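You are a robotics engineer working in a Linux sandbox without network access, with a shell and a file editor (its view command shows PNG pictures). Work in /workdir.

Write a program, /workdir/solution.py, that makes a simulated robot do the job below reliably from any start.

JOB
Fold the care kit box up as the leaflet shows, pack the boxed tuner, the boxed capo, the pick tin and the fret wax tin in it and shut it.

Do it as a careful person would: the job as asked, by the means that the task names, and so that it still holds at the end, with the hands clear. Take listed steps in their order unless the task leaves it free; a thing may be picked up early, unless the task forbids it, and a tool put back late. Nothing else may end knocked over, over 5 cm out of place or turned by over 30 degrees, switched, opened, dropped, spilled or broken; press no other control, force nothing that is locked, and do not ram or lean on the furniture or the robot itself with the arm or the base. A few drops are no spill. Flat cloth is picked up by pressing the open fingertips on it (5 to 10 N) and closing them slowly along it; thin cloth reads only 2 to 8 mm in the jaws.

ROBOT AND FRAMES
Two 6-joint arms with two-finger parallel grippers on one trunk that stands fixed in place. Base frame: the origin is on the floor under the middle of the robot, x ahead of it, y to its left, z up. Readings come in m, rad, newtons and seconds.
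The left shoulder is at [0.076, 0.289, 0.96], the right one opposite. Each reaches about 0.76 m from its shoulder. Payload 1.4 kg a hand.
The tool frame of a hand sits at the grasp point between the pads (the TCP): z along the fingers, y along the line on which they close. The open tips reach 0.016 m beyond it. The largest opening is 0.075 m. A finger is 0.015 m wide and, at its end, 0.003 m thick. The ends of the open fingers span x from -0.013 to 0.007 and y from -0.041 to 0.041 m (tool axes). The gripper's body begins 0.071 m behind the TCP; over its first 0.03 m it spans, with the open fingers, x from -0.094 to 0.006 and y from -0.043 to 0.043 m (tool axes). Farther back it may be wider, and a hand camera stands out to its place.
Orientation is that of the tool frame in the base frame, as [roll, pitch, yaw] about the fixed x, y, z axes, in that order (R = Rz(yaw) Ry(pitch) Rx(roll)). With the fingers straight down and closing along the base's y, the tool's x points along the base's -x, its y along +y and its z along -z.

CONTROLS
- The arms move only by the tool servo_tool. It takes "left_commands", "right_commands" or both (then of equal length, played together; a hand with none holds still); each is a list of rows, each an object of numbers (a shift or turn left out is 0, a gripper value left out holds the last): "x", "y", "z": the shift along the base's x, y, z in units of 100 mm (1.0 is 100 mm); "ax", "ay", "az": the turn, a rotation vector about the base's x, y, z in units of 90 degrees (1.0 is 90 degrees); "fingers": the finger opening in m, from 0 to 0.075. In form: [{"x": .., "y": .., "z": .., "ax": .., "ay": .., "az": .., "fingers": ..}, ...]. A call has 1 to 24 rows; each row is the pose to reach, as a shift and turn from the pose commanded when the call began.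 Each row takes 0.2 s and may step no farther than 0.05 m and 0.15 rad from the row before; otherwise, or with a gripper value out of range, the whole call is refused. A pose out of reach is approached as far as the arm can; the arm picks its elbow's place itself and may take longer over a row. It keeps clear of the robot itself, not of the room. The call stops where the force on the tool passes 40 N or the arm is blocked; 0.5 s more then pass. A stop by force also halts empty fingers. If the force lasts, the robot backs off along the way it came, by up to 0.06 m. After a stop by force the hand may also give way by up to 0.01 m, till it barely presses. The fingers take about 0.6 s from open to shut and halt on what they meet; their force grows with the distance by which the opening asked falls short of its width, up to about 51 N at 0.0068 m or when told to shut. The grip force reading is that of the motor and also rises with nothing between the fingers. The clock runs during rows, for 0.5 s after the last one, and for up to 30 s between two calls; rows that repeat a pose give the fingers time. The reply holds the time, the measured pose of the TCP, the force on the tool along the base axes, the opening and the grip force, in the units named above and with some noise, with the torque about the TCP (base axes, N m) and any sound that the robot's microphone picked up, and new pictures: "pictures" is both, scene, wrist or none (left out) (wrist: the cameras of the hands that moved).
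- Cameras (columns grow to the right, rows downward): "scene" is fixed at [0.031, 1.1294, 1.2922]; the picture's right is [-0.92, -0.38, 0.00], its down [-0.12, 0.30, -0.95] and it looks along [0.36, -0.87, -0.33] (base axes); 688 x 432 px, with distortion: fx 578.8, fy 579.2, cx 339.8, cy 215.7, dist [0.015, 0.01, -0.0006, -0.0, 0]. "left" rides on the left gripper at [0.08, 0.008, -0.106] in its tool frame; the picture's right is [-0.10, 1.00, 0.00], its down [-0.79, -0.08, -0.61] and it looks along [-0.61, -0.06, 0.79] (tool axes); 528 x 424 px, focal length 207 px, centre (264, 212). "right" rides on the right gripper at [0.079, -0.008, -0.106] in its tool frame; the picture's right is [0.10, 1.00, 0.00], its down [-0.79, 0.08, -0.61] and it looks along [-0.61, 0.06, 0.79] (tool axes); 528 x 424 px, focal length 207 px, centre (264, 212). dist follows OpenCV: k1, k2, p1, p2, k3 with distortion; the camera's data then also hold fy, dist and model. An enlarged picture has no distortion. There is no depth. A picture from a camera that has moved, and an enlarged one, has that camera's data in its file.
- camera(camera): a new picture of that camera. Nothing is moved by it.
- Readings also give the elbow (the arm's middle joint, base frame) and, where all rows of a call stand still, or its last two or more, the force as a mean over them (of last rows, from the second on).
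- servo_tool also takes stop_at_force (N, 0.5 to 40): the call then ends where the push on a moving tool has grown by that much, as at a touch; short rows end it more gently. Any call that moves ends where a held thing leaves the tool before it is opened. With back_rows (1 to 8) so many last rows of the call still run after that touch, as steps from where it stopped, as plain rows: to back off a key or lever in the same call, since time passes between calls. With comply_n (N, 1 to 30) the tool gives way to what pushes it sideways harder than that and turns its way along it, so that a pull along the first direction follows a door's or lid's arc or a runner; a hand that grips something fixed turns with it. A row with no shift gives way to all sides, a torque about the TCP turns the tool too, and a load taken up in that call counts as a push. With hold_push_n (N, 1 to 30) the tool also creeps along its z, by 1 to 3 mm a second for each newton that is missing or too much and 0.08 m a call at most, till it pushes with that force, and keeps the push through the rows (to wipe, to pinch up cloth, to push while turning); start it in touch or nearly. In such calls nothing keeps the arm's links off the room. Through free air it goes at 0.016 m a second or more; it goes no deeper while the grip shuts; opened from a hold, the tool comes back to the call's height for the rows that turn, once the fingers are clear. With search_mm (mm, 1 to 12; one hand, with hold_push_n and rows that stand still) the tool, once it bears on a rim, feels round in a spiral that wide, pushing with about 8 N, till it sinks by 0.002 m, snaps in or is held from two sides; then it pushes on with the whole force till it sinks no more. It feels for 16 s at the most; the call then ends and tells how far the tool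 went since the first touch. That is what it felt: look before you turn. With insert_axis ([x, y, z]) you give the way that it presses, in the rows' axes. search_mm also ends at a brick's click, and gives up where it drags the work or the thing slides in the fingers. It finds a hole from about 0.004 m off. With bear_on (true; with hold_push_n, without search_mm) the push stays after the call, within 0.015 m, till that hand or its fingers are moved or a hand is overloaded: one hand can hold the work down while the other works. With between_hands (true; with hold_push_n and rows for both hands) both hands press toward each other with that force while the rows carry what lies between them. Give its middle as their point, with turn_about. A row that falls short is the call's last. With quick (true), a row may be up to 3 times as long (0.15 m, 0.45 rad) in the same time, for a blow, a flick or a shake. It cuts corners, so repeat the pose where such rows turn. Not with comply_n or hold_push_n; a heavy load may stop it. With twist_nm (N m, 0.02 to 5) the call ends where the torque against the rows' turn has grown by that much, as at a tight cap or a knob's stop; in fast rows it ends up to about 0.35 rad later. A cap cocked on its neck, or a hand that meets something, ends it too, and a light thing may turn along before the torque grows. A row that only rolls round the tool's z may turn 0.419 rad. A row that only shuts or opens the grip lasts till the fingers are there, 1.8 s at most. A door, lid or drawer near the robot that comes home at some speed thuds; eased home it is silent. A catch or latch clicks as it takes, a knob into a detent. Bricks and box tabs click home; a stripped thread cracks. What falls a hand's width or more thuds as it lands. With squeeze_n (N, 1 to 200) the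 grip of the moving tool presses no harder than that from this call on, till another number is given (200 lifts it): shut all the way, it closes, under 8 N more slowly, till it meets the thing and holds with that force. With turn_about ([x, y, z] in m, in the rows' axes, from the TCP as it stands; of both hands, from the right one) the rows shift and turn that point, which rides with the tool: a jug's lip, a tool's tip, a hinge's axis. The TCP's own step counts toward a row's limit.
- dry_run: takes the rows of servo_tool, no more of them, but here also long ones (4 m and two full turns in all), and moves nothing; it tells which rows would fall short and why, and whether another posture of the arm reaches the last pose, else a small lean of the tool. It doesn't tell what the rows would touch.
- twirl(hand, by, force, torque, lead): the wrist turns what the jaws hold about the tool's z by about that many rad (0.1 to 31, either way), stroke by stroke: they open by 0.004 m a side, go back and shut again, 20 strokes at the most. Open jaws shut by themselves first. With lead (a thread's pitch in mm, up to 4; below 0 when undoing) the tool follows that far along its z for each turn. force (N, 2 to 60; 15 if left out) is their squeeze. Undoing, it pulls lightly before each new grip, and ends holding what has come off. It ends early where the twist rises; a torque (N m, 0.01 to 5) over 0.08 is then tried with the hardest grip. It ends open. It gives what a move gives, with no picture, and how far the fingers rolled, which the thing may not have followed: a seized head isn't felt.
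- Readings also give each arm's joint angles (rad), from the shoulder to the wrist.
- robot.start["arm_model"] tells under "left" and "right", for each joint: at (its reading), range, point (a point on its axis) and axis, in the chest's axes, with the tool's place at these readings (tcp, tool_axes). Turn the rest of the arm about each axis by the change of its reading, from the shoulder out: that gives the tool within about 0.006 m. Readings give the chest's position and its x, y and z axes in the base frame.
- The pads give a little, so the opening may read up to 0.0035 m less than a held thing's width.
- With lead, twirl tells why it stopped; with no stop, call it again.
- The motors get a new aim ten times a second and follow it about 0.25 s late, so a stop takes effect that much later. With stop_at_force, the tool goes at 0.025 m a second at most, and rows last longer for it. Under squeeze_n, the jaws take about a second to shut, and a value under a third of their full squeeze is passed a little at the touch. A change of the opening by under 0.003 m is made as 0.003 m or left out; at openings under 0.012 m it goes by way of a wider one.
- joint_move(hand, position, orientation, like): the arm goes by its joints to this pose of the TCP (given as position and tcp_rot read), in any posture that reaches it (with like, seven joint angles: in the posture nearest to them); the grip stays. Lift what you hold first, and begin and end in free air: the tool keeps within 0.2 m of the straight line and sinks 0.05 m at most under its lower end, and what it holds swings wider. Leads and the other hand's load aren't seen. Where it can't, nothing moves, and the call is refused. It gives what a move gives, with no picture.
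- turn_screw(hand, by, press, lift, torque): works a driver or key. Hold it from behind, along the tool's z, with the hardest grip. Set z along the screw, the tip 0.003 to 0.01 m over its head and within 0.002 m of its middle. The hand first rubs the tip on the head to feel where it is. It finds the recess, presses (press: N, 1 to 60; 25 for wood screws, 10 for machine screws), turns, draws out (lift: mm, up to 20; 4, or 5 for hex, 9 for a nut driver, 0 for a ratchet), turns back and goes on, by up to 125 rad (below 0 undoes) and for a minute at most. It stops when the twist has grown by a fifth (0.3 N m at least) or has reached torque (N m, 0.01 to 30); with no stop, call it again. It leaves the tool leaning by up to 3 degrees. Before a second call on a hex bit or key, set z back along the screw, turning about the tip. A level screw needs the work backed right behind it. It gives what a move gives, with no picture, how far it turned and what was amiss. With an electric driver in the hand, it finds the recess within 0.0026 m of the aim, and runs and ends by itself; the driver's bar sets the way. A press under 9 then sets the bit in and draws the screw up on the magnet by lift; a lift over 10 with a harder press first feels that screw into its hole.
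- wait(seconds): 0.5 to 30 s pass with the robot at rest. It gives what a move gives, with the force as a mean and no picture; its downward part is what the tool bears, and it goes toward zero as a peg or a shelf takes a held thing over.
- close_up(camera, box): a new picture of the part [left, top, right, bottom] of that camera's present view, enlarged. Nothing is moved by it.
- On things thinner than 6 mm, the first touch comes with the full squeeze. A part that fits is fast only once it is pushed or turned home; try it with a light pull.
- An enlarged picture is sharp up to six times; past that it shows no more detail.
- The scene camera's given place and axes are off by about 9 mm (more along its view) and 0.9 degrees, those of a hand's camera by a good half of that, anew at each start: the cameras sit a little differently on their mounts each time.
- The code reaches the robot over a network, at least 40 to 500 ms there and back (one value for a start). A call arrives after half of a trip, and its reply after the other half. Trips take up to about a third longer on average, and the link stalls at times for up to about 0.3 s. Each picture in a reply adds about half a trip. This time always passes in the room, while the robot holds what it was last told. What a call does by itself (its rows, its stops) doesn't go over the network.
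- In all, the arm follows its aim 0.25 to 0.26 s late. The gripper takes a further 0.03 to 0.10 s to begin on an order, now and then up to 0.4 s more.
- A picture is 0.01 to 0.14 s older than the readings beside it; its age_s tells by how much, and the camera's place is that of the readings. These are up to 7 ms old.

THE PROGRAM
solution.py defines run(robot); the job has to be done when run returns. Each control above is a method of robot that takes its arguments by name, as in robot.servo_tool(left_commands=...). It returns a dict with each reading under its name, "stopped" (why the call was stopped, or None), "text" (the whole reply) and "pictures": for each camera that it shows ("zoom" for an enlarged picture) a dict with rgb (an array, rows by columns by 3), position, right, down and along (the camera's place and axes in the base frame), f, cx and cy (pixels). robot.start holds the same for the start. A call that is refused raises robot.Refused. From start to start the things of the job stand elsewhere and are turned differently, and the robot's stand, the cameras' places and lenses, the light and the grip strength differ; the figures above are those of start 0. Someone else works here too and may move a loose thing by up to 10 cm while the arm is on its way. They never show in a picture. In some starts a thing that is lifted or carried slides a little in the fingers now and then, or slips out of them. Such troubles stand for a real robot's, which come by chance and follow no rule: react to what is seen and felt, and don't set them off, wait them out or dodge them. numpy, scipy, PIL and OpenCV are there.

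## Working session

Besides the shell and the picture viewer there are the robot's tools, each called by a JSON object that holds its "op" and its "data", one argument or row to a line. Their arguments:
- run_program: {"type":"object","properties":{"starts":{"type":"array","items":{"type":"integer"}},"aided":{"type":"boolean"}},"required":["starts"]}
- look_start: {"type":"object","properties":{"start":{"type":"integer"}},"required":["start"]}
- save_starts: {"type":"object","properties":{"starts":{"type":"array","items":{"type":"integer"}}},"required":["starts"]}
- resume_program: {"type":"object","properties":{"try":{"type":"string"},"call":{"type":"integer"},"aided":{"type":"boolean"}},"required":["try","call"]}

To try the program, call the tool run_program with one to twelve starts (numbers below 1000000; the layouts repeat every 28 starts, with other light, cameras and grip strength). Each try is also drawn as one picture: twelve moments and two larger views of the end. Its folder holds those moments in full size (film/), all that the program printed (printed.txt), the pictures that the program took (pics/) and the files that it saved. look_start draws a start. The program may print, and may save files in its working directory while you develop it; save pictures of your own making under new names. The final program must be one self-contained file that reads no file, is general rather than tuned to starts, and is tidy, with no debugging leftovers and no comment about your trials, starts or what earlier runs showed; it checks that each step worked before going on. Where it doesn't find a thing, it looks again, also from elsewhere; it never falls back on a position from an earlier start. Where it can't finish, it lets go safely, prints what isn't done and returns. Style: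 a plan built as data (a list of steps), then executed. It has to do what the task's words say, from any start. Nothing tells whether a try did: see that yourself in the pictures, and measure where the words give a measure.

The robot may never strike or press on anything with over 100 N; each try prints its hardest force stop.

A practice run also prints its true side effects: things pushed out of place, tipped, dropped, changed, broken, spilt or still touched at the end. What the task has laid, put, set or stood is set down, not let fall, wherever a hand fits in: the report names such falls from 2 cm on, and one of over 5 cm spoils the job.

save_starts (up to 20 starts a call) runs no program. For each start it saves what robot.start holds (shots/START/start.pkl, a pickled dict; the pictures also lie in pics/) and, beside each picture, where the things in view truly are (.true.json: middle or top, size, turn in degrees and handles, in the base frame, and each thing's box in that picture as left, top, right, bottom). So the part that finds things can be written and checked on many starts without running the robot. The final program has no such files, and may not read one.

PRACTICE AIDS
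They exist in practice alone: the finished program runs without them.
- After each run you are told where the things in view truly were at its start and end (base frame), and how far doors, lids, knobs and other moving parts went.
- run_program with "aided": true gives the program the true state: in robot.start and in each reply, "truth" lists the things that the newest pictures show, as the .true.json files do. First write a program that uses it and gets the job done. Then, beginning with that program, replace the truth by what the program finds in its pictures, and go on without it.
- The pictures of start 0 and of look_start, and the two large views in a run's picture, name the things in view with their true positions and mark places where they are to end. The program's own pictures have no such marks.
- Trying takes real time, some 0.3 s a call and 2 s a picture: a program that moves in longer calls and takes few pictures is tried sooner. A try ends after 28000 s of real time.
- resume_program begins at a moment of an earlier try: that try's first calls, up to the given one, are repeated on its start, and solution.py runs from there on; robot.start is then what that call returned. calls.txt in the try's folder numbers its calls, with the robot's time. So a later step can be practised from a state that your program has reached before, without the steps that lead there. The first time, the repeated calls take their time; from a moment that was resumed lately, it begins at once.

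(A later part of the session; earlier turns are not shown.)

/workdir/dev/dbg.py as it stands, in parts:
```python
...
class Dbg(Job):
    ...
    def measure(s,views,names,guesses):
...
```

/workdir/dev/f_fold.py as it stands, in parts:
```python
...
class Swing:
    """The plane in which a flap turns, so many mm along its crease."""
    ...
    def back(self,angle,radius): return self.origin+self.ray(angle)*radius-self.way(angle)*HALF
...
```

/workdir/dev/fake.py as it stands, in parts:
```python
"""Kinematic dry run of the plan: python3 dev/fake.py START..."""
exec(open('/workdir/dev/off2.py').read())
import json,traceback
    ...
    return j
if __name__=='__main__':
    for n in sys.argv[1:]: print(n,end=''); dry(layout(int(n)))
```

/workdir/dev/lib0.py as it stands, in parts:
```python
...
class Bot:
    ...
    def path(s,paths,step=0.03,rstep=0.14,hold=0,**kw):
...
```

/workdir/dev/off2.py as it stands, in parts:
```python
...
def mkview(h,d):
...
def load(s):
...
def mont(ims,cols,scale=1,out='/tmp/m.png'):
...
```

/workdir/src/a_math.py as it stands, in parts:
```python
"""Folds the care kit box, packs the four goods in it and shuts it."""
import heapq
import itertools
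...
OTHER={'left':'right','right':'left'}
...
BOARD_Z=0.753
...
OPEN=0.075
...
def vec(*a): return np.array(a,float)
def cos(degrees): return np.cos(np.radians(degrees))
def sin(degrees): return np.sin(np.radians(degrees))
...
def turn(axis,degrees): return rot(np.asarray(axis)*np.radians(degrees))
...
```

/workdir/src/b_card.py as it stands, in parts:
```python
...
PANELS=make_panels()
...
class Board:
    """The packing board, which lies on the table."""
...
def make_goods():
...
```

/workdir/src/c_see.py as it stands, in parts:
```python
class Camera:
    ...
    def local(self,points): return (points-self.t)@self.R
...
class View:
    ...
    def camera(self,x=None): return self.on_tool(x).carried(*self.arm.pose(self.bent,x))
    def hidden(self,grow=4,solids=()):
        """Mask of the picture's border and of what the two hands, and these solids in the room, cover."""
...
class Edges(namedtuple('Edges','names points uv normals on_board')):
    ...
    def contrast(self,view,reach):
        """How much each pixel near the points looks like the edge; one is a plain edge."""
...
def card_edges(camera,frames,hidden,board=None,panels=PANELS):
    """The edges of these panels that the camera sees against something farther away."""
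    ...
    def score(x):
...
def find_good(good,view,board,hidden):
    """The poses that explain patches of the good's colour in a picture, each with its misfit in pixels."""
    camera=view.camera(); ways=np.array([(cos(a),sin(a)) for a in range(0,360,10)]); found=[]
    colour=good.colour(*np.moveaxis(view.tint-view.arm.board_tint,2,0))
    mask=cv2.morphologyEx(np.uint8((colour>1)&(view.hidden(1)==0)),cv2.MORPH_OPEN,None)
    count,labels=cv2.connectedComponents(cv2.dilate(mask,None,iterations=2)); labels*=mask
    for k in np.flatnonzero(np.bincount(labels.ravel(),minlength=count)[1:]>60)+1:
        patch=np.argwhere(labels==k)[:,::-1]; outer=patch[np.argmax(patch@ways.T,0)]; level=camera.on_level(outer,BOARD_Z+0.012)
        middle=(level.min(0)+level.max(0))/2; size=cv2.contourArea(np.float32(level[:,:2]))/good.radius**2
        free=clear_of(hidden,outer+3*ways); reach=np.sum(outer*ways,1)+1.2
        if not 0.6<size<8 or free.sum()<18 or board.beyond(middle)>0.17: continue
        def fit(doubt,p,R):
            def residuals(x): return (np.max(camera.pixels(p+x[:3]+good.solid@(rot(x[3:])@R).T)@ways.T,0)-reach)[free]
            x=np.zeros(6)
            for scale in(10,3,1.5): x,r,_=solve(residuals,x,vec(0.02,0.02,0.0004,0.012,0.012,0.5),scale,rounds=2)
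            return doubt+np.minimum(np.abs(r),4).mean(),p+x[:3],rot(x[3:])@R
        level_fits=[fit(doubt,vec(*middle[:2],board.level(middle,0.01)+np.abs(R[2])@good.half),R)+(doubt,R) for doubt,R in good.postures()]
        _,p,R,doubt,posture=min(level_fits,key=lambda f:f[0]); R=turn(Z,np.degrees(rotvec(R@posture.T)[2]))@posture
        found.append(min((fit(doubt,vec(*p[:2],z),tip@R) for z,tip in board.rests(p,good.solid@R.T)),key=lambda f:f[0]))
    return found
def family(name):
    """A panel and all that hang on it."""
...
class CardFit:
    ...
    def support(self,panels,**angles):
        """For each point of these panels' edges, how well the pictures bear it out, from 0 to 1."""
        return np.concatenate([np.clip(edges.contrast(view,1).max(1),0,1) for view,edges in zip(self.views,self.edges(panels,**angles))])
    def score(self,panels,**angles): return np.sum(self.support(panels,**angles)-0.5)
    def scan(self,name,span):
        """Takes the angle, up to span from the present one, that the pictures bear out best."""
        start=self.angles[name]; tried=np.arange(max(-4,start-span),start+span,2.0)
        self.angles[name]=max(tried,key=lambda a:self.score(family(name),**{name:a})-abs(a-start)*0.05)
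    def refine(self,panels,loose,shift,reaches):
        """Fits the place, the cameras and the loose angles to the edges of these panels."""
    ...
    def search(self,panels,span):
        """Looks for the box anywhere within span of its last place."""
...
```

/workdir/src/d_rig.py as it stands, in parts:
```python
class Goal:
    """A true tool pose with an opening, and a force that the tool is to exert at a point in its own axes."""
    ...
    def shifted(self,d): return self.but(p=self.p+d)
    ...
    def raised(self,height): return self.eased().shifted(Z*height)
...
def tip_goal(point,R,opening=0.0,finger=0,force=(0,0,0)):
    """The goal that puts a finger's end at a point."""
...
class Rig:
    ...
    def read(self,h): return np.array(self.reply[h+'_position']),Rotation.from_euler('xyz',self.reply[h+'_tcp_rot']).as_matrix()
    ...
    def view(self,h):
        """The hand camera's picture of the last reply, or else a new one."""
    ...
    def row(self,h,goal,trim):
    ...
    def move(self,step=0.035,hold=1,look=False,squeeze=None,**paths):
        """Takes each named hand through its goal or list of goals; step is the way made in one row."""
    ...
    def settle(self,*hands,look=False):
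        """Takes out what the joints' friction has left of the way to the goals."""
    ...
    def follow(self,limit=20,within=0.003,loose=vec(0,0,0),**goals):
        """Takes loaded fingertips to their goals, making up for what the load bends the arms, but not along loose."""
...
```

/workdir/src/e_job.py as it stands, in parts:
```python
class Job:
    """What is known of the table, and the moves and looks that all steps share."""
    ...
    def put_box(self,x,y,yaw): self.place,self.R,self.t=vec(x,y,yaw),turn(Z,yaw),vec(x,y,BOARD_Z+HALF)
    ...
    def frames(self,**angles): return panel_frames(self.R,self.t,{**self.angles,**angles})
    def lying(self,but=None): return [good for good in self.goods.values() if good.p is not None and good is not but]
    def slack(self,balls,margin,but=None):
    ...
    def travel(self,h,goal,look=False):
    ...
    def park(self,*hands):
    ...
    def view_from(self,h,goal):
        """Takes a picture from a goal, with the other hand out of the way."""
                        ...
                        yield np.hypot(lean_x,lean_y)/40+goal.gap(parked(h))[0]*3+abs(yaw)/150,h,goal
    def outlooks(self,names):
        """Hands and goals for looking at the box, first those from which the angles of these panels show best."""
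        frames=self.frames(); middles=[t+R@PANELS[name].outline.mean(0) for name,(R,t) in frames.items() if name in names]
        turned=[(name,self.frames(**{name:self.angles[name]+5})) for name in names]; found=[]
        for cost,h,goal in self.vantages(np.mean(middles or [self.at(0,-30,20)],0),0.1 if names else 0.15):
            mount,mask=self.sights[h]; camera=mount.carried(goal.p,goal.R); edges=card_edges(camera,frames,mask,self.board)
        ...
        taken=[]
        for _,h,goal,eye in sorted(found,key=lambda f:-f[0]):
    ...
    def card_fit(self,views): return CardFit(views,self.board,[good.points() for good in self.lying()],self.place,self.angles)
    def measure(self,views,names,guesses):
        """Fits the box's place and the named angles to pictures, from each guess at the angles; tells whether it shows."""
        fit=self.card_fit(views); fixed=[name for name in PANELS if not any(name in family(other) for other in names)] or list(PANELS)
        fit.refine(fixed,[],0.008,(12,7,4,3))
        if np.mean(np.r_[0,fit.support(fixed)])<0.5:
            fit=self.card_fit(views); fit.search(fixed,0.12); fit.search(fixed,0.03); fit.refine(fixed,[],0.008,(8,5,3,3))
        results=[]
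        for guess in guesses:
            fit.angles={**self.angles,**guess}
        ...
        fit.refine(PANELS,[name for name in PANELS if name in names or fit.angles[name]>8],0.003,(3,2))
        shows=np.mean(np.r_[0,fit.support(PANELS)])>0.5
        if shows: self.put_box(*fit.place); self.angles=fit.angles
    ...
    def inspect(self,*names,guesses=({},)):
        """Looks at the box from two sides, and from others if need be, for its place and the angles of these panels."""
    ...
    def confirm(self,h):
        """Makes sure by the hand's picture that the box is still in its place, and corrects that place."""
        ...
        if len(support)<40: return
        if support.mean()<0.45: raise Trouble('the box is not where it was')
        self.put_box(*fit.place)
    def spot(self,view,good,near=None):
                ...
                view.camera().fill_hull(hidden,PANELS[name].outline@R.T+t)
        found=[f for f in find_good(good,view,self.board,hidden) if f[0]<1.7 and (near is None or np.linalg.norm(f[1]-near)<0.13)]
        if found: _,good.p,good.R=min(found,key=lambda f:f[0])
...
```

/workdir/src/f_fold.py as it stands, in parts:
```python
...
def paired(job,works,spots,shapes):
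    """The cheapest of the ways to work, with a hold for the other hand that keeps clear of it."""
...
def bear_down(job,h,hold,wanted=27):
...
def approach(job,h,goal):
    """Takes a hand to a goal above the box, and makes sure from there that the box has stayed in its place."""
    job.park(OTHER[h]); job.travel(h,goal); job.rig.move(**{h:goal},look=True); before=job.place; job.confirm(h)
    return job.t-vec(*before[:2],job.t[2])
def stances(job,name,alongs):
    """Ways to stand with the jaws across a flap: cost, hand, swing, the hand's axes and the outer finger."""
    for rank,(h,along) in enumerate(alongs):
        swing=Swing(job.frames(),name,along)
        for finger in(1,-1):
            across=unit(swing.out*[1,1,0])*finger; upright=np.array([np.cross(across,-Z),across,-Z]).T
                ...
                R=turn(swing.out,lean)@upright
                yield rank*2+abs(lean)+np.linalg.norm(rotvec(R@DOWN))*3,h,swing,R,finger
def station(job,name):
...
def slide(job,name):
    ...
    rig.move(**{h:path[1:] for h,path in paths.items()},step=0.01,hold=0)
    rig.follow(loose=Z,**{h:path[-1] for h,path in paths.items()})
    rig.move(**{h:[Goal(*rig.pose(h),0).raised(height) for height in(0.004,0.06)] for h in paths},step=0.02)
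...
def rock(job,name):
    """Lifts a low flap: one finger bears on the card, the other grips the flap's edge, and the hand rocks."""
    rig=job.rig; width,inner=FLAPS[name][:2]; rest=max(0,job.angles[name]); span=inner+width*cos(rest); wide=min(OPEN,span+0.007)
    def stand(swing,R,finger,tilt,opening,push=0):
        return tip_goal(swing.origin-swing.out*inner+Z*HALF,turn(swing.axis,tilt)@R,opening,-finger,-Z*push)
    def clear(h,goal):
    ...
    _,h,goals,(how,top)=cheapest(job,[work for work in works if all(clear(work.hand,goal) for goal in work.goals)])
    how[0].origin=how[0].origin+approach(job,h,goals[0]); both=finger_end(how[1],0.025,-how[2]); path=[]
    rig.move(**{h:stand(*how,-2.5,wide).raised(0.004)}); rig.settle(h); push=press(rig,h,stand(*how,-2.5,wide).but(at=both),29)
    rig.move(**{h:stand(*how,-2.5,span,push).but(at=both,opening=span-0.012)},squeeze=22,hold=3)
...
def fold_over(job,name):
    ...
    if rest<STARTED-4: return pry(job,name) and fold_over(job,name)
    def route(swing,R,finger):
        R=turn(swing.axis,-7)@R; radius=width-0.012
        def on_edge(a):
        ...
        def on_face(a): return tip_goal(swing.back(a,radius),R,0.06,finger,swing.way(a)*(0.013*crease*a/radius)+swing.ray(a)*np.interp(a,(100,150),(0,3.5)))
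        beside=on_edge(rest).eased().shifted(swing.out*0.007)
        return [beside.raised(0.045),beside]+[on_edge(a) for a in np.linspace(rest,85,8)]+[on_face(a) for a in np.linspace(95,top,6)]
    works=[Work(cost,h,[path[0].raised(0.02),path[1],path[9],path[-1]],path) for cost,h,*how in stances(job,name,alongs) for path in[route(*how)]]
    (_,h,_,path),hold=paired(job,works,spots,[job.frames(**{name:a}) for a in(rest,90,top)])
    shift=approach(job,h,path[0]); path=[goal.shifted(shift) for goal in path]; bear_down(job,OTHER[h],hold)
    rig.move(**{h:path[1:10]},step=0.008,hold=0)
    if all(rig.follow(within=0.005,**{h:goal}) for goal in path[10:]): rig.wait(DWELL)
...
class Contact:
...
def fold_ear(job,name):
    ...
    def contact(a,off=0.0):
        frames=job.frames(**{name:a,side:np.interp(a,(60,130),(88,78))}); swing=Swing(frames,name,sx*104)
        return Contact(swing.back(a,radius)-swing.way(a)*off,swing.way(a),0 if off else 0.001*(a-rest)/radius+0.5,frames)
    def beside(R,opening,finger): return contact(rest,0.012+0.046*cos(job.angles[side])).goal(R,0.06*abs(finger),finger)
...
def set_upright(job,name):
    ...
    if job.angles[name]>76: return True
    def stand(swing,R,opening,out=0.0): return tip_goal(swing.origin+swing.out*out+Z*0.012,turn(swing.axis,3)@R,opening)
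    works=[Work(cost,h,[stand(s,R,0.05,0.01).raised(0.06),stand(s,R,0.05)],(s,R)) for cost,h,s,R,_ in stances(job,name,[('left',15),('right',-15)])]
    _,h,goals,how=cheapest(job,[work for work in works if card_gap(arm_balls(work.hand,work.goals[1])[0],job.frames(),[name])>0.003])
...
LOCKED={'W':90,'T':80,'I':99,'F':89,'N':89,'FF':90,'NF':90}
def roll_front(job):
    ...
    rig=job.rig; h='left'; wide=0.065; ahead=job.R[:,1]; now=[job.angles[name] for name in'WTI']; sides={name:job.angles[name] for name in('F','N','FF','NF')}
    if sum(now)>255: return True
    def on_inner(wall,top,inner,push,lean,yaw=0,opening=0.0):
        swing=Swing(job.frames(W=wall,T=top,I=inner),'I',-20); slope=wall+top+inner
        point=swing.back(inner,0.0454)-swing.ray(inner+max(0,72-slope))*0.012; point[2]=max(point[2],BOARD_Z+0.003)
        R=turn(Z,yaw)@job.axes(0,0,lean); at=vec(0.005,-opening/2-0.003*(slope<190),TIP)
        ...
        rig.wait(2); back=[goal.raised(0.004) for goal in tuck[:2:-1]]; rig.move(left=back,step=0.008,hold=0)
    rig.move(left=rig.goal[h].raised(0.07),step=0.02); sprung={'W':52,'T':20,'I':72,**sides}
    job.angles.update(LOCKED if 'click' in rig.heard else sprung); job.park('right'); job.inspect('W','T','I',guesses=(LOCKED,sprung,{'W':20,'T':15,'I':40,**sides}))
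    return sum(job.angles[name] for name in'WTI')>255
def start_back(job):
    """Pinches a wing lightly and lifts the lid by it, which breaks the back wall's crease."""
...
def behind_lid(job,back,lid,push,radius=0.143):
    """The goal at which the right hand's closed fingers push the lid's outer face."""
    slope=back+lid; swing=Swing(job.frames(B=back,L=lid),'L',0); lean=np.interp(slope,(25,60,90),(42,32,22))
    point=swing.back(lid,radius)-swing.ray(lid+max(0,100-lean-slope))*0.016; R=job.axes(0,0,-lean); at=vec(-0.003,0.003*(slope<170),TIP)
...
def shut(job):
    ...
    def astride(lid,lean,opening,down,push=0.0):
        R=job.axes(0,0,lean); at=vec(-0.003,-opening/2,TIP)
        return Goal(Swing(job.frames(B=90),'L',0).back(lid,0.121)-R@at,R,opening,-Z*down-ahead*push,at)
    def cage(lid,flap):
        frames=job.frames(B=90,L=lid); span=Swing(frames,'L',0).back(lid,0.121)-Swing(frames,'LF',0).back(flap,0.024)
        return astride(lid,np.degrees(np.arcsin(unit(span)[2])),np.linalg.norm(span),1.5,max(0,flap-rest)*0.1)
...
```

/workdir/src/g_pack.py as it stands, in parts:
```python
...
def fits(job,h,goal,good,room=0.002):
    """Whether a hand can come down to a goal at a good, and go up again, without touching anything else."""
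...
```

```bash
cd /workdir && grep -n '^    #' runs/083_start6/log.txt | sed -n '/ 607 /,/ 619 /p' | cut -c1-150; sed -n '/^21 start/,/^22 /p' runs/081_start6/log.txt | cut -c1-150 | head -24; python3 mont.py 3 1 runs/083_start6/x_571.jpg runs/083_start6/x_612.jpg runs/083_start6/x_614.jpg
```

```text
49:    # 607 servo r23 [484, -165, 828] F[-6, -2, 0] o71  
50:    # 608 servo r2 [484, -165, 828] F[-6, -2, 0] o71  
52:    # 609 servo r3 [481, -167, 774] F[0, 0, 4] o71  
53:    # 610 servo r2 [485, -165, 774] F[-7, -2, 3] o71  
54:    # 611 servo r6 [487, -165, 769] F[-2, 3, 24] o71  
56:    # 613 servo r2 [486, -166, 767] F[-5, 2, 27] o71  
58:    # 615 servo r4 [492, -166, 766] F[4, 1, 24] o53  
59:    # 616 servo r14 [467, -162, 782] F[3, -1, 15] o40  
60:    # 617 servo r9 [489, -165, 830] F[-6, -3, 0] o75  
61:    # 618 servo r23 [433, -120, 843] F[4, 2, 0] o75  
62:    # 619 servo r2 [433, -120, 843] F[4, 2, -1] o75  
21 start the far wing call 529 803s
    # 530 servo r24 [494, -150, 834] F[-6, -3, -1] o72  
    # 531 servo r2 [493, -150, 834] F[-7, -2, 0] o72  
    # 532 servo r2 [493, -150, 834] F[-6, -2, 1] o72  
  532 confirm [1.3, -4.2, -0.2] [2, -2, -1]
    # 533 servo r3 [493, -156, 778] F[0, 0, 1] o72  
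    # 534 servo r2 [495, -155, 777] F[-5, -3, 1] o72  
    # 535 servo r6 [494, -155, 768] F[-5, 0, 15] o72  
    # 536 servo r3 [492, -156, 765] F[0, 2, 24] o72  
    # 537 servo r2 [492, -156, 764] F[-4, 0, 28] o72  
    # 538 servo r4 [493, -155, 769] F[4, 3, 9] o65 stopped in row 2 (right hand): the force on the tool passed its limit at 40 N (the readings are fro
  TROUBLE 538 Trouble('stopped in row 2 (right hand): the force on the tool passed its limit at 40 N (the readings are from after the stop); the comma
    # 539 servo l6 [339, 426, 967] F[-1, 1, -2] o75  
    # 540 servo r9 [491, -156, 841] F[0, 0, -2] o75  
    # 541 servo l6 [337, 424, 949] F[2, 2, 1] o75  
    # 542 servo r19 [335, -423, 944] F[5, -2, 2] o75  
    # 543 servo r15 [468, -152, 845] F[0, -1, 2] o75  
    # 544 servo r2 [468, -152, 844] F[-4, -1, 1] o75  
    # 545 servo r14 [503, -157, 847] F[-7, 0, 1] o75  
    # 546 servo r2 [503, -157, 847] F[-8, -1, 0] o75  
  546 measure True [-1, -4, 0] FW=-1/0 [407.0, 56.0, -1.0] 
    # 547 servo r13 [488, -158, 827] F[4, 2, 0] o72  
    # 548 servo r2 [488, -158, 827] F[3, 1, 0] o72  
  548 confirm [0.9, 1.5, 0.1] [0, -3, 0]
```

View /tmp/m.png

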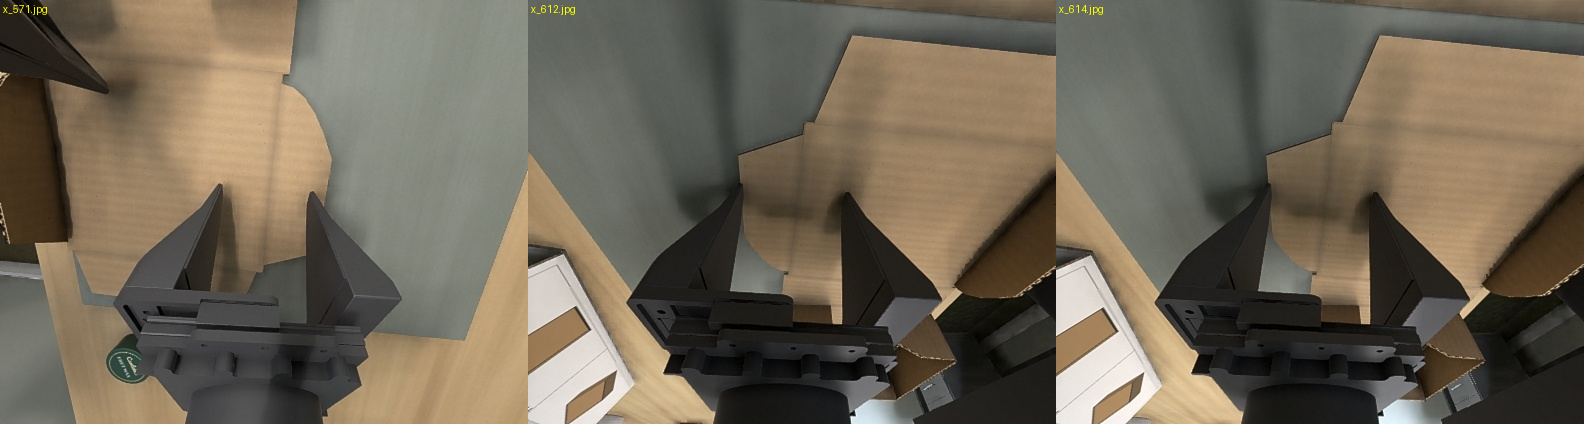

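```bash
cd /workdir && cat > dev/bench.py <<'E'
import os; os.environ['OMP_NUM_THREADS']=os.environ['OPENBLAS_NUM_THREADS']='1'
exec(open('/workdir/dev/off2.py').read())
cv2.setNumThreads(1)
def jobof(D):
    job=Job.__new__(Job); job.goods=make_goods(); job.board=Board(*D['board']) if D['board'] else None; job.load=None
    for n,(p,R) in D['goods'].items(): job.goods[n].p,job.goods[n].R=p,R
    job.put_box(*D['before'][0]); job.angles=dict(D['before'][1]); views=[]
    for d in D['views']: v=mkview(d['h'],d); v.arm.board_tint=d['tint']; views.append(v)
    return job,views
def true_place(D): b=D['T']['box']; return D['off']+[*b['centre'][:2],b['yaw']%360-180]
def draw(view,camera,frames):
    im=view.rgb.copy(); e=card_edges(camera,frames,view.hidden())
    for u in e.uv: cv2.circle(im,tuple(np.round(u).astype(int).tolist()),1,(255,0,255),-1)
    return im
def one(a):
    f,size=a; D=pickle.load(open(f,'rb'))
    if D['off'] is None: return None
    job,views=jobof(D); rng=np.random.default_rng(sum(f.encode())); tp=true_place(D)
    if size: a=rng.uniform(0,360); job.put_box(*(tp+[size*cos(a),size*sin(a),rng.uniform(-1,1)*min(size*200,15)]))
    t0=time.time(); ok=job.measure(views,D['names'],D['guesses']); e=(job.place-tp)*[1000,1000,1]; T=D['T']
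    err={n:job.angles[n]-T[n]['now'] for n in PANELS if n in T}
    return dict(f=f[14:].replace('keep_','').replace('_measure.pkl',''),ok=ok,e=e,err=err,names=D['names'],T={n:T[n]['now'] for n in err},t=time.time()-t0)
if __name__=='__main__':
    import multiprocessing as mp
    size=float(sys.argv[1])/1000; every=int(sys.argv[2]); fs=sorted(f for r in sys.argv[3:] for f in glob.glob(f'/workdir/runs/{r}*/keep_*measure.pkl'))[::every]
    R=[r for r in mp.Pool(2).map(one,[(f,size) for f in fs]) if r]; bad=0
    for r in R:
        w={n:f"{r['T'][n]+v:.0f}/{r['T'][n]:.0f}" for n,v in r['err'].items() if abs(v)>(7 if n not in'TI' else 14) and (n in r['names'] or abs(v)>12)}
        if not r['ok'] or np.abs(r['e']*[1,1,3]).max()>8 or w: bad+=1; print(r['f'],'' if r['ok'] else 'NOFIT',r['e'].round().astype(int),r['names'],w)
    print(len(R),'bad',bad,'time',np.mean([r['t'] for r in R]).round(1),'place rms',np.sqrt(np.mean([np.minimum(r['e']**2,64) for r in R if r['ok']],0)).round(1))
    for n in PANELS:
        v=[r['err'][n] for r in R if n in r['names'] and n in r['err'] and abs(r['err'][n])<12]
        if v: print(n,f'{np.mean(v):.1f}±{np.std(v):.1f}',end='; ')
E
time python3 dev/bench.py 0 1 081
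```

```text
081_start1/297  [-1 -2  0] ('N', 'NB') {'NB': '180/85'}
081_start3/271  [3 0 1] ('N', 'NB') {'NB': '180/86'}
081_start3/426  [4 1 1] () {'W': '52/20', 'N': '81/66', 'NF': '87/69'}
081_start3/480  [4 1 1] ('W', 'T', 'I') {'T': '17/35', 'I': '101/83', 'NF': '72/84'}
081_start3/542  [3 2 0] ('W', 'T', 'I') {'W': '24/16', 'T': '6/31'}
081_start3/603  [3 3 1] ('W', 'T', 'I') {'I': '40/75'}
081_start4/413  [ 5 -2  0] ('W', 'T', 'I') {'W': '82/90'}
081_start6/430  [16  2 -3] () {}
081_start6/513  [-21   3  -1] () {}
081_start6/529  [0 2 0] () {'T': '66/80'}
121 bad 10 time 0.4 place rms [2.6 1.8 0.5]
W 1.7±4.5; T 6.0±4.0; I -0.5±1.6; B 0.6±0.8; LF -0.7±3.0; F -2.4±1.6; FF 2.3±0.9; FB -1.4±1.7; FW -0.9±1.2; N 1.0±2.2; NF 1.5±0.7; NB -3.4±0.5; NW -0.3±1.7; 
real	0m25.807s
user	0m47.388s
sys	0m0.688s
```

```bash
cd /workdir && cat > /tmp/show.py <<'E'
exec(open('/workdir/dev/bench.py').read().split("if __name__")[0])
ims=[]
for f in sys.argv[1:]:
    r,c=f.split('/'); D=pickle.load(open(f'/workdir/runs/{r}/keep_{c}_measure.pkl','rb')); job,views=jobof(D); ok=job.measure(views,D['names'],D['guesses'])
    ims+=[draw(v,v.camera(),job.frames()) for v in views]
mont(ims,4,0.85)
E
python3 /tmp/show.py 081_start1/297 081_start6/430 081_start6/513 081_start3/204
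```

```text
(no output)
```

View /tmp/m.png

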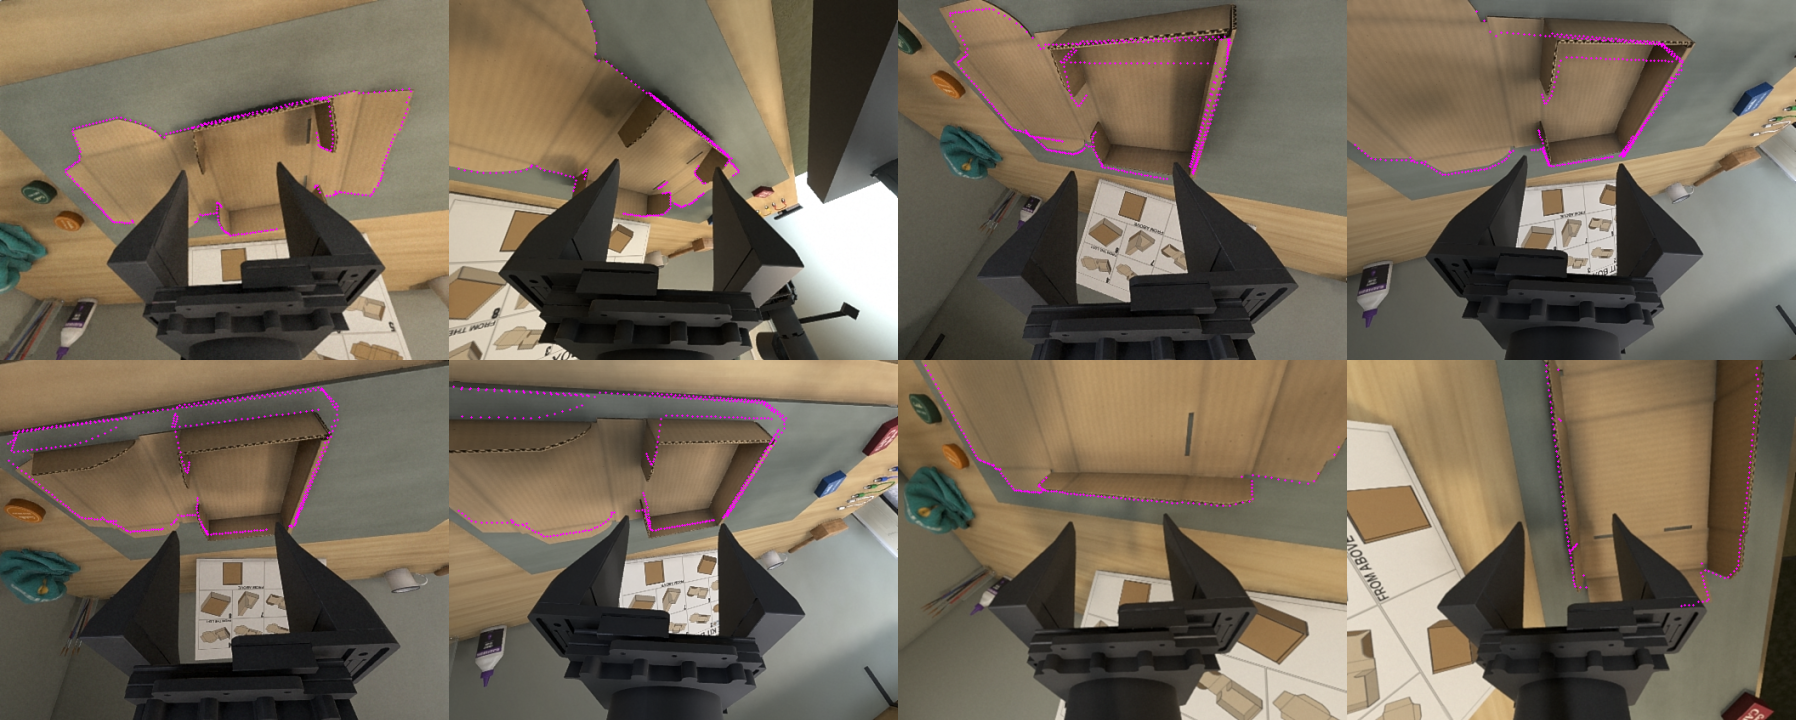

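```bash
cd /workdir && cat > /tmp/a.py <<'E'
exec(open('/workdir/dev/bench.py').read().split("if __name__")[0])
fs=sorted(glob.glob('/workdir/runs/081*/keep_*measure.pkl'))[::3]; rows=[]; t0=time.time()
for f in fs:
    D=pickle.load(open(f,'rb'))
    if D['off'] is None: continue
    job,views=jobof(D); names=D['names']; tp=true_place(D); rng=np.random.default_rng(len(rows))
    fixed=[name for name in PANELS if not any(name in family(other) for other in names)] or list(PANELS); row=[]
    for size,spans in((0,()),(0.02,()),(0.02,(0.03,)),(0.09,()),(0.09,(0.03,)),(0.09,(0.12,0.03))):
        a=rng.uniform(0,360); job.put_box(*(tp+[size*cos(a),size*sin(a),rng.uniform(-1,1)*min(size*200,15)]))
        fit=job.card_fit(views)
        for s in spans: fit.search(fixed,s)
        fit.refine(fixed,[],0.008,(8,5,3,3) if spans else (12,7,4,3)); s=fit.support(fixed); e=np.abs((fit.place-tp)*[1000,1000,3]).max()
        row.append(f"{np.mean(np.r_[0,s]):.2f}{'*' if e>8 else ' '}")
    rows.append(row); print(f[18:-12].replace('/keep',''),*row,names)
print(time.time()-t0)
E
python3 /tmp/a.py
```

```text
start1_095 0.81  0.50* 0.81  0.32* 0.32* 0.81  ('I',)
start1_138 0.85  0.55* 0.85  0.67* 0.36* 0.85  ('N',)
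start1_196 0.94  0.77  0.94  0.22* 0.45* 0.94  ('F',)
start1_247 0.91  0.90  0.91  0.14* 0.39* 0.91  ('N', 'NF')
start1_297 0.95  0.82  0.95  0.22* 0.30* 0.95  ('N', 'NB')
start1_399 0.94  0.54* 0.91  0.20* 0.33* 0.92  ('W', 'T', 'I')
start1_457 0.99  0.92  0.99  0.10* 0.15* 0.99  ('NW',)
start1_518 0.93  0.93  0.93  0.32* 0.42* 0.93  ('LF',)
start1_576 0.88  0.75* 0.87  0.14* 0.32* 0.88  ('B',)
start1_705 0.91  0.51* 0.95  0.27* 0.42* 0.94  ()
start3_098 0.80  0.80  0.80  0.24* 0.38* 0.80  ('I',)
start3_141 0.84  0.68  0.84  0.35* 0.55* 0.84  ('N',)
start3_204 0.94  0.94  0.94  0.12* 0.16* 0.94  ('F',)
start3_252 0.90  0.88  0.90  0.36* 0.32* 0.90  ('F', 'FB')
start3_296 0.95  0.41* 0.95  0.33* 0.38* 0.31* ('N',)
start3_480 0.96  0.54  0.95  0.42* 0.27* 0.95  ('W', 'T', 'I')
start4_098 0.86  0.87  0.86  0.47* 0.48* 0.86  ('I',)
start4_139 0.83  0.83  0.83  0.23* 0.41* 0.83  ('N',)
start4_192 0.97  0.93  0.97  0.32* 0.63* 0.33* ('F',)
start4_250 0.88  0.87  0.88  0.36* 0.29* 0.88  ('F', 'FF')
start4_300 0.85  0.85  0.90  0.17* 0.41* 0.84  ('F', 'FB')
start4_337 0.92  0.66  0.87  0.25* 0.48* 0.93  ('N',)
start4_443 0.94  0.74* 0.93  0.25* 0.43* 0.94  ()
start4_498 0.93  0.89  0.91  0.19* 0.33* 0.93  ()
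start4_554 0.99  0.56* 0.99  0.34* 0.34* 0.99  ('LF',)
start4_612 0.93  0.79  0.92  0.52* 0.26* 0.92  ('B',)
start4_694 0.97  0.49* 0.96  0.18* 0.50* 0.96  ()
start4_779 0.97  0.37* 0.96  0.30* 0.27* 0.96  ()
start6_111 0.91  0.84  0.92  0.43* 0.43* 0.92  ()
start6_155 0.81  0.81  0.81  0.17* 0.72* 0.81  ('N',)
start6_203 0.93  0.52* 0.92  0.18* 0.31* 0.93  ()
start6_263 0.97  0.89  0.97  0.17* 0.24* 0.47* ('F',)
start6_308 0.94  0.87  0.94  0.19* 0.35* 0.94  ('F', 'FB')
start6_350 0.91  0.68  0.91  0.33* 0.31* 0.91  ('F',)
start6_430 0.93  0.82* 0.94  0.25* 0.46* 0.94  ()
start6_474 0.96  0.54* 0.96  0.20* 0.42* 0.96  ('NW',)
start6_529 0.94  0.45* 0.95  0.21* 0.36* 0.95  ()
start6_587 0.99  0.71  0.99  0.26* 0.23* 0.99  ('FW',)
start6_626 0.98  0.99  0.98  0.18* 0.38* 0.98  ('FW',)
62.9846076965332
```

```bash
cd /workdir && python3 - <<'E'
def sub(p,*pairs):
    s=open(p).read()
    for a,b in pairs:
        assert s.count(a)==1,(a,s.count(a)); s=s.replace(a,b)
    open(p,'w').write(s)
open('/workdir/dev/sub.py','w').write('''def sub(p,*pairs):
    p='/workdir/'+p; s=open(p).read()
    for a,b in pairs:
        assert s.count(a)==1,(a,s.count(a)); s=s.replace(a,b)
    open(p,'w').write(s)
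''')
sub('src/c_see.py',
("tried=np.arange(max(-4,start-span),start+span,2.0)","tried=np.arange(max(-4,start-span),min(start+span,116),2.0)"),
("    def score(self,panels,**angles): return np.sum(self.support(panels,**angles)-0.5)\n","    def score(self,panels,**angles): return np.sum(self.support(panels,**angles)-0.5)\n    def quality(self,panels):\n        support=self.support(panels)\n        return support.sum()/(len(support)+3)\n"),
("each with its misfit in pixels","each with its misfit in mm"),
("            return doubt+np.minimum(np.abs(r),4).mean(),","            return doubt+np.minimum(np.abs(r),4).mean()*camera.local(p)[2]/camera.f*1000,"))
sub('src/e_job.py',
("""        fit=self.card_fit(views); fixed=[name for name in PANELS if not any(name in family(other) for other in names)] or list(PANELS)
        fit.refine(fixed,[],0.008,(12,7,4,3))
        if np.mean(np.r_[0,fit.support(fixed)])<0.5:
            fit=self.card_fit(views); fit.search(fixed,0.12); fit.search(fixed,0.03); fit.refine(fixed,[],0.008,(8,5,3,3))
        results=[]
""","""        fixed=[name for name in PANELS if not any(name in family(other) for other in names)]; fits,results=[],[]
        for spans in((),(0.03,),(0.12,0.03)):
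            fit=self.card_fit(views)
            for span in spans: fit.search(fixed,span)
            fit.refine(fixed,[],0.008,(10,6,4,3)); fits.append(fit); fit=max(fits,key=lambda f:f.quality(fixed))
            if spans and fit.quality(fixed)>0.77: break
"""),
("shows=np.mean(np.r_[0,fit.support(PANELS)])>0.5","shows=fit.quality(PANELS)>0.66"),
("def outlooks(self,names):","def outlooks(self,names,distance):"),
("0),0.1 if names else 0.15):","0),distance):"),
("""        views=[]
        for h,goal in itertools.islice(self.outlooks(names),5):
            views.append(self.view_from(h,goal))
            if len(views)>1 and self.measure(views[-2:],names,guesses): return
""","""        for distance in(0.1 if names else 0.15,0.21):
            views=[]
            for h,goal in itertools.islice(self.outlooks(names,distance),3):
                views.append(self.view_from(h,goal))
                if len(views)>1 and self.measure(views[-2:],names,guesses): return
"""))
E
python3 dev/bench.py 0 1 081; python3 dev/bench.py 20 2 081; python3 dev/bench.py 90 2 081 | tail -12
cat > dev/bench_spot.py <<'E'
exec(open('/workdir/dev/bench.py').read().split("if __name__")[0])
def two(f):
    D=pickle.load(open(f,'rb')); d=D['views'][0]; v=mkview(d['h'],d); v.arm.board_tint=d['tint']; g=make_goods()[D['name']]; b=Board(*D['board']); t=D['T'].get(D['name'])
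    if not t: return []
    return [(round(a,2),round(np.linalg.norm(p-t['centre'])*1000),f[14:-4]) for a,p,R in find_good(g,v,b,v.hidden(4))]
import multiprocessing as mp
R=sum(mp.Pool(2).map(two,sorted(f for r in sys.argv[1:] for f in glob.glob(f'/workdir/runs/{r}*/keep_*spot*.pkl'))),[])
print('true',np.percentile([a for a,e,f in R if e<25],[5,50,90,100]),sorted((r for r in R if r[1]<25),reverse=True)[:6]); print('false',sorted(r for r in R if r[1]>=25)[:10])
E
python3 dev/bench_spot.py 07 08
```

```text
081_start1/297  [-1 -2  0] ('N', 'NB') {'NB': '2/85'}
081_start3/426 NOFIT [4 3 4] () {'W': '51/20', 'N': '81/66', 'NF': '88/69'}
081_start3/480  [4 1 1] ('W', 'T', 'I') {'NF': '72/84'}
081_start3/542  [3 0 0] ('W', 'T', 'I') {'T': '3/31'}
081_start3/603  [3 2 1] ('W', 'T', 'I') {'W': '20/13', 'T': '4/31'}
081_start6/529  [1 2 0] () {'T': '65/80'}
121 bad 6 time 0.8 place rms [2.4 1.8 0.4]
W 3.3±2.6; T 6.8±3.2; I -1.4±2.8; B 1.3±0.2; LF -0.6±3.0; F -2.5±1.8; FF 2.3±0.9; FB -1.2±1.7; FW -0.9±1.2; N 1.2±2.3; NF 1.4±0.6; NB -2.7±1.1; NW -0.3±1.7; 081_start1/177  [-2 -1  1] ('F',) {'F': '11/20'}
081_start3/426 NOFIT [-20   4  -2] () {'W': '51/20', 'N': '81/66', 'NF': '88/69'}
081_start3/542  [3 0 0] ('W', 'T', 'I') {'T': '3/31'}
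61 bad 3 time 0.8 place rms [2.3 1.7 0.4]
W 3.4±0.8; T 7.7±1.5; I -0.8±2.6; B 0.1±1.0; LF -2.1±0.5; F -2.7±2.0; FF 3.8±0.0; FB -1.0±1.4; FW -1.3±1.1; N 1.0±2.0; NF 1.1±0.2; NB -2.1±0.8; NW -2.3±0.8; 081_start3/098 NOFIT [-25 -86  -7] ('I',) {}
081_start3/296 NOFIT [-25 -86  -7] ('N',) {}
081_start3/426  [ 1 16  0] () {'W': '47/20', 'I': '81/67', 'N': '82/66', 'NF': '87/69'}
081_start3/542  [3 0 0] ('W', 'T', 'I') {'T': '3/31'}
081_start4/139 NOFIT [-23 -87  -7] ('N',) {}
081_start4/612 NOFIT [-57  69  13] ('B',) {}
081_start6/155 NOFIT [-23 -87  -7] ('N',) {}
61 bad 7 time 1.4 place rms [2.3 2.  0.4]
W 3.6±0.7; T 8.2±1.3; I -0.6±2.7; B 1.0±1.8; LF -2.1±0.5; F -2.2±1.9; FF 3.8±0.0; FB -2.8±1.6; FW -1.3±1.1; N 1.8±2.2; NF 1.1±0.2; NB -2.1±0.8; NW -1.8±0.5; true [0.45  1.56  2.263 3.13 ] [(np.float64(3.13), 22, '081_start1/keep_780_spotxtin'), (np.float64(2.52), 11, '081_start1/keep_826_spotxtin'), (np.float64(2.5), 11, '081_start1/keep_769_spotxtin'), (np.float64(2.5), 11, '081_start1/keep_757_spotxtin'), (np.float64(2.5), 7, '081_start1/keep_797_spotxtin'), (np.float64(2.49), 15, '081_start1/keep_763_spotxtin')]
false [(np.float64(1.82), 31, '081_start4/keep_712_spottuner'), (np.float64(2.0), 42, '081_start1/keep_616_spotktin'), (np.float64(3.08), 254, '081_start3/keep_026_spotktin')]
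```

```bash
cd /workdir && cat > /tmp/a.py <<'E'
exec(open('/workdir/dev/bench.py').read().split("if __name__")[0])
ims=[]
for f in ['081_start1/297','081_start3/271']:
    r,c=f.split('/'); D=pickle.load(open(f'/workdir/runs/{r}/keep_{c}_measure.pkl','rb')); job,views=jobof(D); job.measure(views,D['names'],D['guesses'])
    job.angles.update(N=D['T']['N']['now'],NB=D['T']['NB']['now']); fit=job.card_fit(views); fit.refine([n for n in PANELS if n not in family('N')],[],0.003,(4,3))
    print([f"{a}:{fit.score(['NB'],NB=a):.0f}/{len(fit.support(['NB'],NB=a))}" for a in (0,4,20,60,70,76,80,84,88,92,100)])
    for v,cam in zip(views,fit.cameras):
        im=cv2.resize(v.rgb,None,fx=3,fy=3,interpolation=cv2.INTER_CUBIC); e=card_edges(cam,fit.frames(),v.hidden(),job.board); c=e.contrast(v,1).max(1)
        for u,k in zip(e.uv,c): cv2.circle(im,tuple(np.round(u*3+1).astype(int).tolist()),2,(255,0,255) if k<0.5 else (0,255,0),-1)
        m=(e.uv[e.names=='NB'].mean(0)*3).astype(int); ims.append(im[max(0,m[1]-200):m[1]+200,max(0,m[0]-200):m[0]+200])
mont(ims,4,1)
E
python3 /tmp/a.py
```

```text
['0:16/51', '4:23/57', '20:-1/44', '60:-1/40', '70:0/47', '76:4/49', '80:18/49', '84:23/49', '88:18/49', '92:8/48', '100:0/47']
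['0:17/47', '4:16/47', '20:2/39', '60:1/36', '70:3/43', '76:4/50', '80:11/50', '84:23/48', '88:21/47', '92:13/47', '100:4/46']
```

View /tmp/m.png

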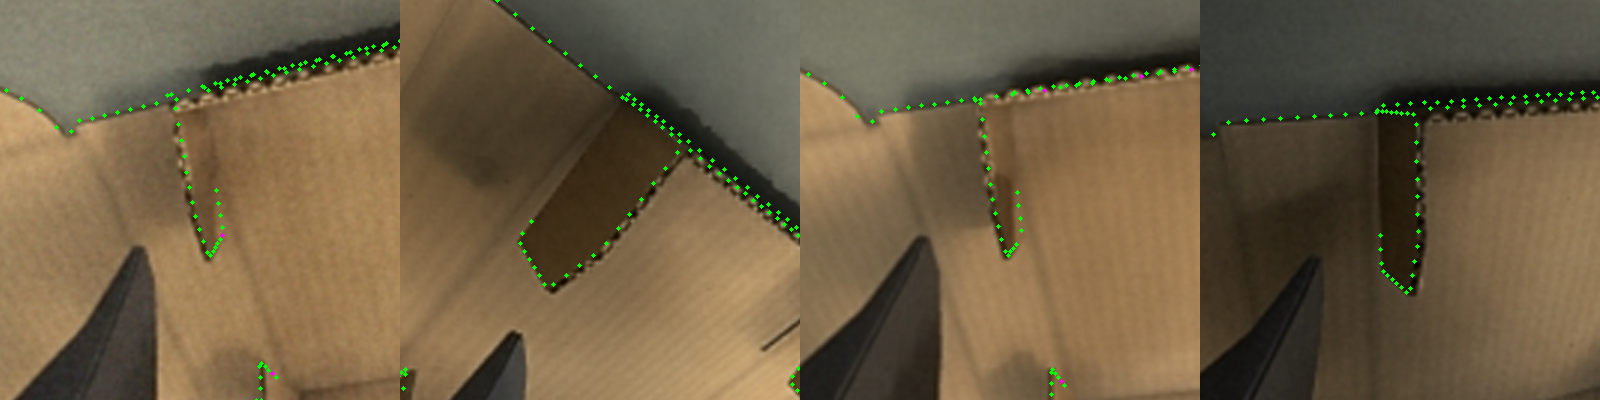

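```bash
cd /workdir && grep -n "def scan" -A4 src/c_see.py && python3 - <<'E'
exec(open('/workdir/dev/sub.py').read())
sub('src/c_see.py',
("""        start=self.angles[name]; tried=np.arange(max(-4,start-span),min(start+span,116),2.0)
        self.angles[name]=max(tried,key=lambda a:self.score(family(name),**{name:a})-abs(a-start)*0.05)
""","""        start=self.angles[name]; tried=np.arange(max(-4,start-span),min(start+span,116),2.0); moving=family(name)
        rest=copy.copy(self); rest.masks=[mask.copy() for mask in self.masks]
        for mask,edges in zip(rest.masks,self.edges([other for other in PANELS if other not in moving])):
            for uv in edges.uv.round().astype(int).tolist(): cv2.circle(mask,uv,3,1,-1)
        self.angles[name]=max(tried,key=lambda a:rest.score(moving,**{name:a})-abs(a-start)*0.05)
"""),
("that the pictures bear out best.","that the pictures bear out best where no other edge lies."))
sub('src/a_math.py',("import heapq","import copy\nimport heapq"))
E
python3 dev/bench.py 0 1 081 07
```

```text
201:    def scan(self,name,span):
202-        """Takes the angle, up to span from the present one, that the pictures bear out best."""
203-        start=self.angles[name]; tried=np.arange(max(-4,start-span),min(start+span,116),2.0)
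204-        self.angles[name]=max(tried,key=lambda a:self.score(family(name),**{name:a})-abs(a-start)*0.05)
205-    def refine(self,panels,loose,shift,reaches):
081_start1/399  [0 0 0] ('W', 'T', 'I') {'I': '72/101'}
081_start3/426 NOFIT [4 3 4] () {'W': '51/20', 'N': '81/66', 'NF': '88/69'}
081_start3/480  [4 1 1] ('W', 'T', 'I') {'T': '17/35', 'I': '101/83', 'NF': '72/84'}
081_start3/542  [3 0 0] ('W', 'T', 'I') {'T': '3/31'}
081_start3/603  [3 1 1] ('W', 'T', 'I') {'I': '48/75'}
081_start4/413  [ 4 -2  0] ('W', 'T', 'I') {'W': '81/90'}
081_start6/529  [1 2 0] () {'T': '65/80'}
166 bad 7 time 0.8 place rms [2.2 1.8 0.4]
W 1.0±4.0; T -1.3±4.1; I -1.3±3.1; B 1.3±0.2; LF -1.0±3.4; F -2.6±1.6; FF 2.4±0.9; FB -0.7±1.1; FW -1.5±1.2; N 1.2±2.3; NF 1.1±0.8; NB -1.6±1.6; NW -0.2±1.5; 
```

```bash
cd /workdir && python3 - <<'E'
exec(open('/workdir/dev/sub.py').read())
sub('src/f_fold.py',
("""    job.park(OTHER[h]); job.travel(h,goal); job.rig.move(**{h:goal},look=True); before=job.place; job.confirm(h)
    return job.t-vec(*before[:2],job.t[2])
""","""    job.park(OTHER[h]); job.travel(h,goal); job.rig.settle(h,look=True); job.confirm(h)
"""),
("cost, hand, swing, the hand's axes and the outer finger.","cost, hand, place along the crease, the hand's axes and the outer finger."),
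("        swing=Swing(job.frames(),name,along)\n        for finger in(1,-1):","        swing=job.swing(name,along)\n        for finger in(1,-1):"),
("*3,h,swing,R,finger","*3,h,along,R,finger"),
("    rig.follow(loose=Z,**{h:path[-1]","    rig.follow(limit=32,loose=Z,**{h:path[-1]"),
("wide=min(OPEN,span+0.007)","wide=min(OPEN,span+0.009)"),
("""    def stand(swing,R,finger,tilt,opening,push=0):
        return tip_goal(""","""    def stand(along,R,finger,tilt,opening,push=0):
        swing=job.swing(name,along)
        return tip_goal("""),
("""    how[0].origin=how[0].origin+approach(job,h,goals[0]); both=""","""    approach(job,h,goals[0]); approach(job,h,stand(*how,-2.5,wide).raised(0.01+width*sin(rest))); both="""),
("""    def route(swing,R,finger):
        R=turn(swing.axis,-7)@R""","""    def route(along,R,finger):
        swing=job.swing(name,along); R=turn(swing.axis,-7)@R"""),
("shifted(swing.out*0.007)\n        return [beside.raised(0.045),beside]","shifted(swing.out*0.012)\n        return [beside.raised(0.035),beside]"),
("[path[0].raised(0.02),path[1],path[9],path[-1]],path)","[path[0].raised(0.03),path[1],path[9],path[-1]],how)"),
("(_,h,_,path),hold=paired(","(_,h,goals,how),hold=paired("),
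("    shift=approach(job,h,path[0]); path=[goal.shifted(shift) for goal in path]; bear_down(job,OTHER[h],hold)\n","    approach(job,h,goals[1].raised(0.045)); path=route(*how); bear_down(job,OTHER[h],hold); rig.move(**{h:path[0]},hold=0); rig.settle(h)\n"),
("swing=Swing(frames,name,sx*104)","swing=Swing(frames,name,sx*104)"),
("    def stand(swing,R,opening,out=0.0): return tip_goal(","    def stand(along,R,opening,out=0.0):\n        swing=job.swing(name,along)\n        return tip_goal("),
("[stand(s,R,0.05,0.01).raised(0.06),stand(s,R,0.05)],(s,R)) for cost,h,s,R,_ in","[stand(*how,0.05,0.01).raised(0.06),stand(*how,0.05)],how) for cost,h,*how,_ in"),
("    how[0].origin=how[0].origin+approach(job,h,goals[0])\n","    approach(job,h,goals[0])\n"),
("swing=Swing(job.frames(W=wall,T=top,I=inner),'I',-20)","swing=job.swing('I',-20,W=wall,T=top,I=inner)"),
("max(point[2],BOARD_Z+0.003)","max(point[2],BOARD_Z+0.007)"),
("swing=Swing(job.frames(B=back,L=lid),'L',0)","swing=job.swing('L',0,B=back,L=lid)"),
("Goal(Swing(job.frames(B=90),'L',0).back","Goal(job.swing('L',0,B=90).back"),
("frames=job.frames(B=90,L=lid); span=Swing(frames,'L',0).back(lid,0.121)-Swing(frames,'LF',0).back(flap,0.024)","span=job.swing('L',0,B=90).back(lid,0.121)-job.swing('LF',0,B=90,L=lid).back(flap,0.024)"),
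("    if sum(now)>255: return True\n","    if now[0]>78: return True\n"),
("""sprung={'W':52,'T':20,'I':72,**sides}
    job.angles.update(LOCKED if 'click' in rig.heard else sprung); job.park('right'); job.inspect('W','T','I',guesses=(LOCKED,sprung,{'W':20,'T':15,'I':40,**sides}))
    return sum(job.angles[name] for name in'WTI')>255
""","""sprung=[dict(zip('WTI',angles),**sides) for angles in((52,32,78),(20,32,78),(25,15,45))]
    job.angles.update(LOCKED if 'click' in rig.heard else sprung[0]); job.park('right'); job.inspect('W','I',guesses=[LOCKED]+sprung)
    if job.angles['W']>78: job.angles.update(LOCKED)
    return job.angles['W']>78
"""),
)
sub('src/e_job.py',
("    def lying(self","    def swing(self,name,along,**angles): return Swing(self.frames(**angles),name,along)\n    def lying(self"),
("if f[0]<1.7 and","if f[0]<2.7 and"),
("if support.mean()<0.45:","if support.mean()<0.55:"))
E
./mk "CHEAT=True" 081_start3 "16:STOP=17;FWATCH='W T I N F NF FF';PLAN[16]=PLAN[16]._replace(tries=2)" 081_start6 "17:STOP=23"
```

```text
resume 081_start3 call 296
resume 081_start6 call 414
```

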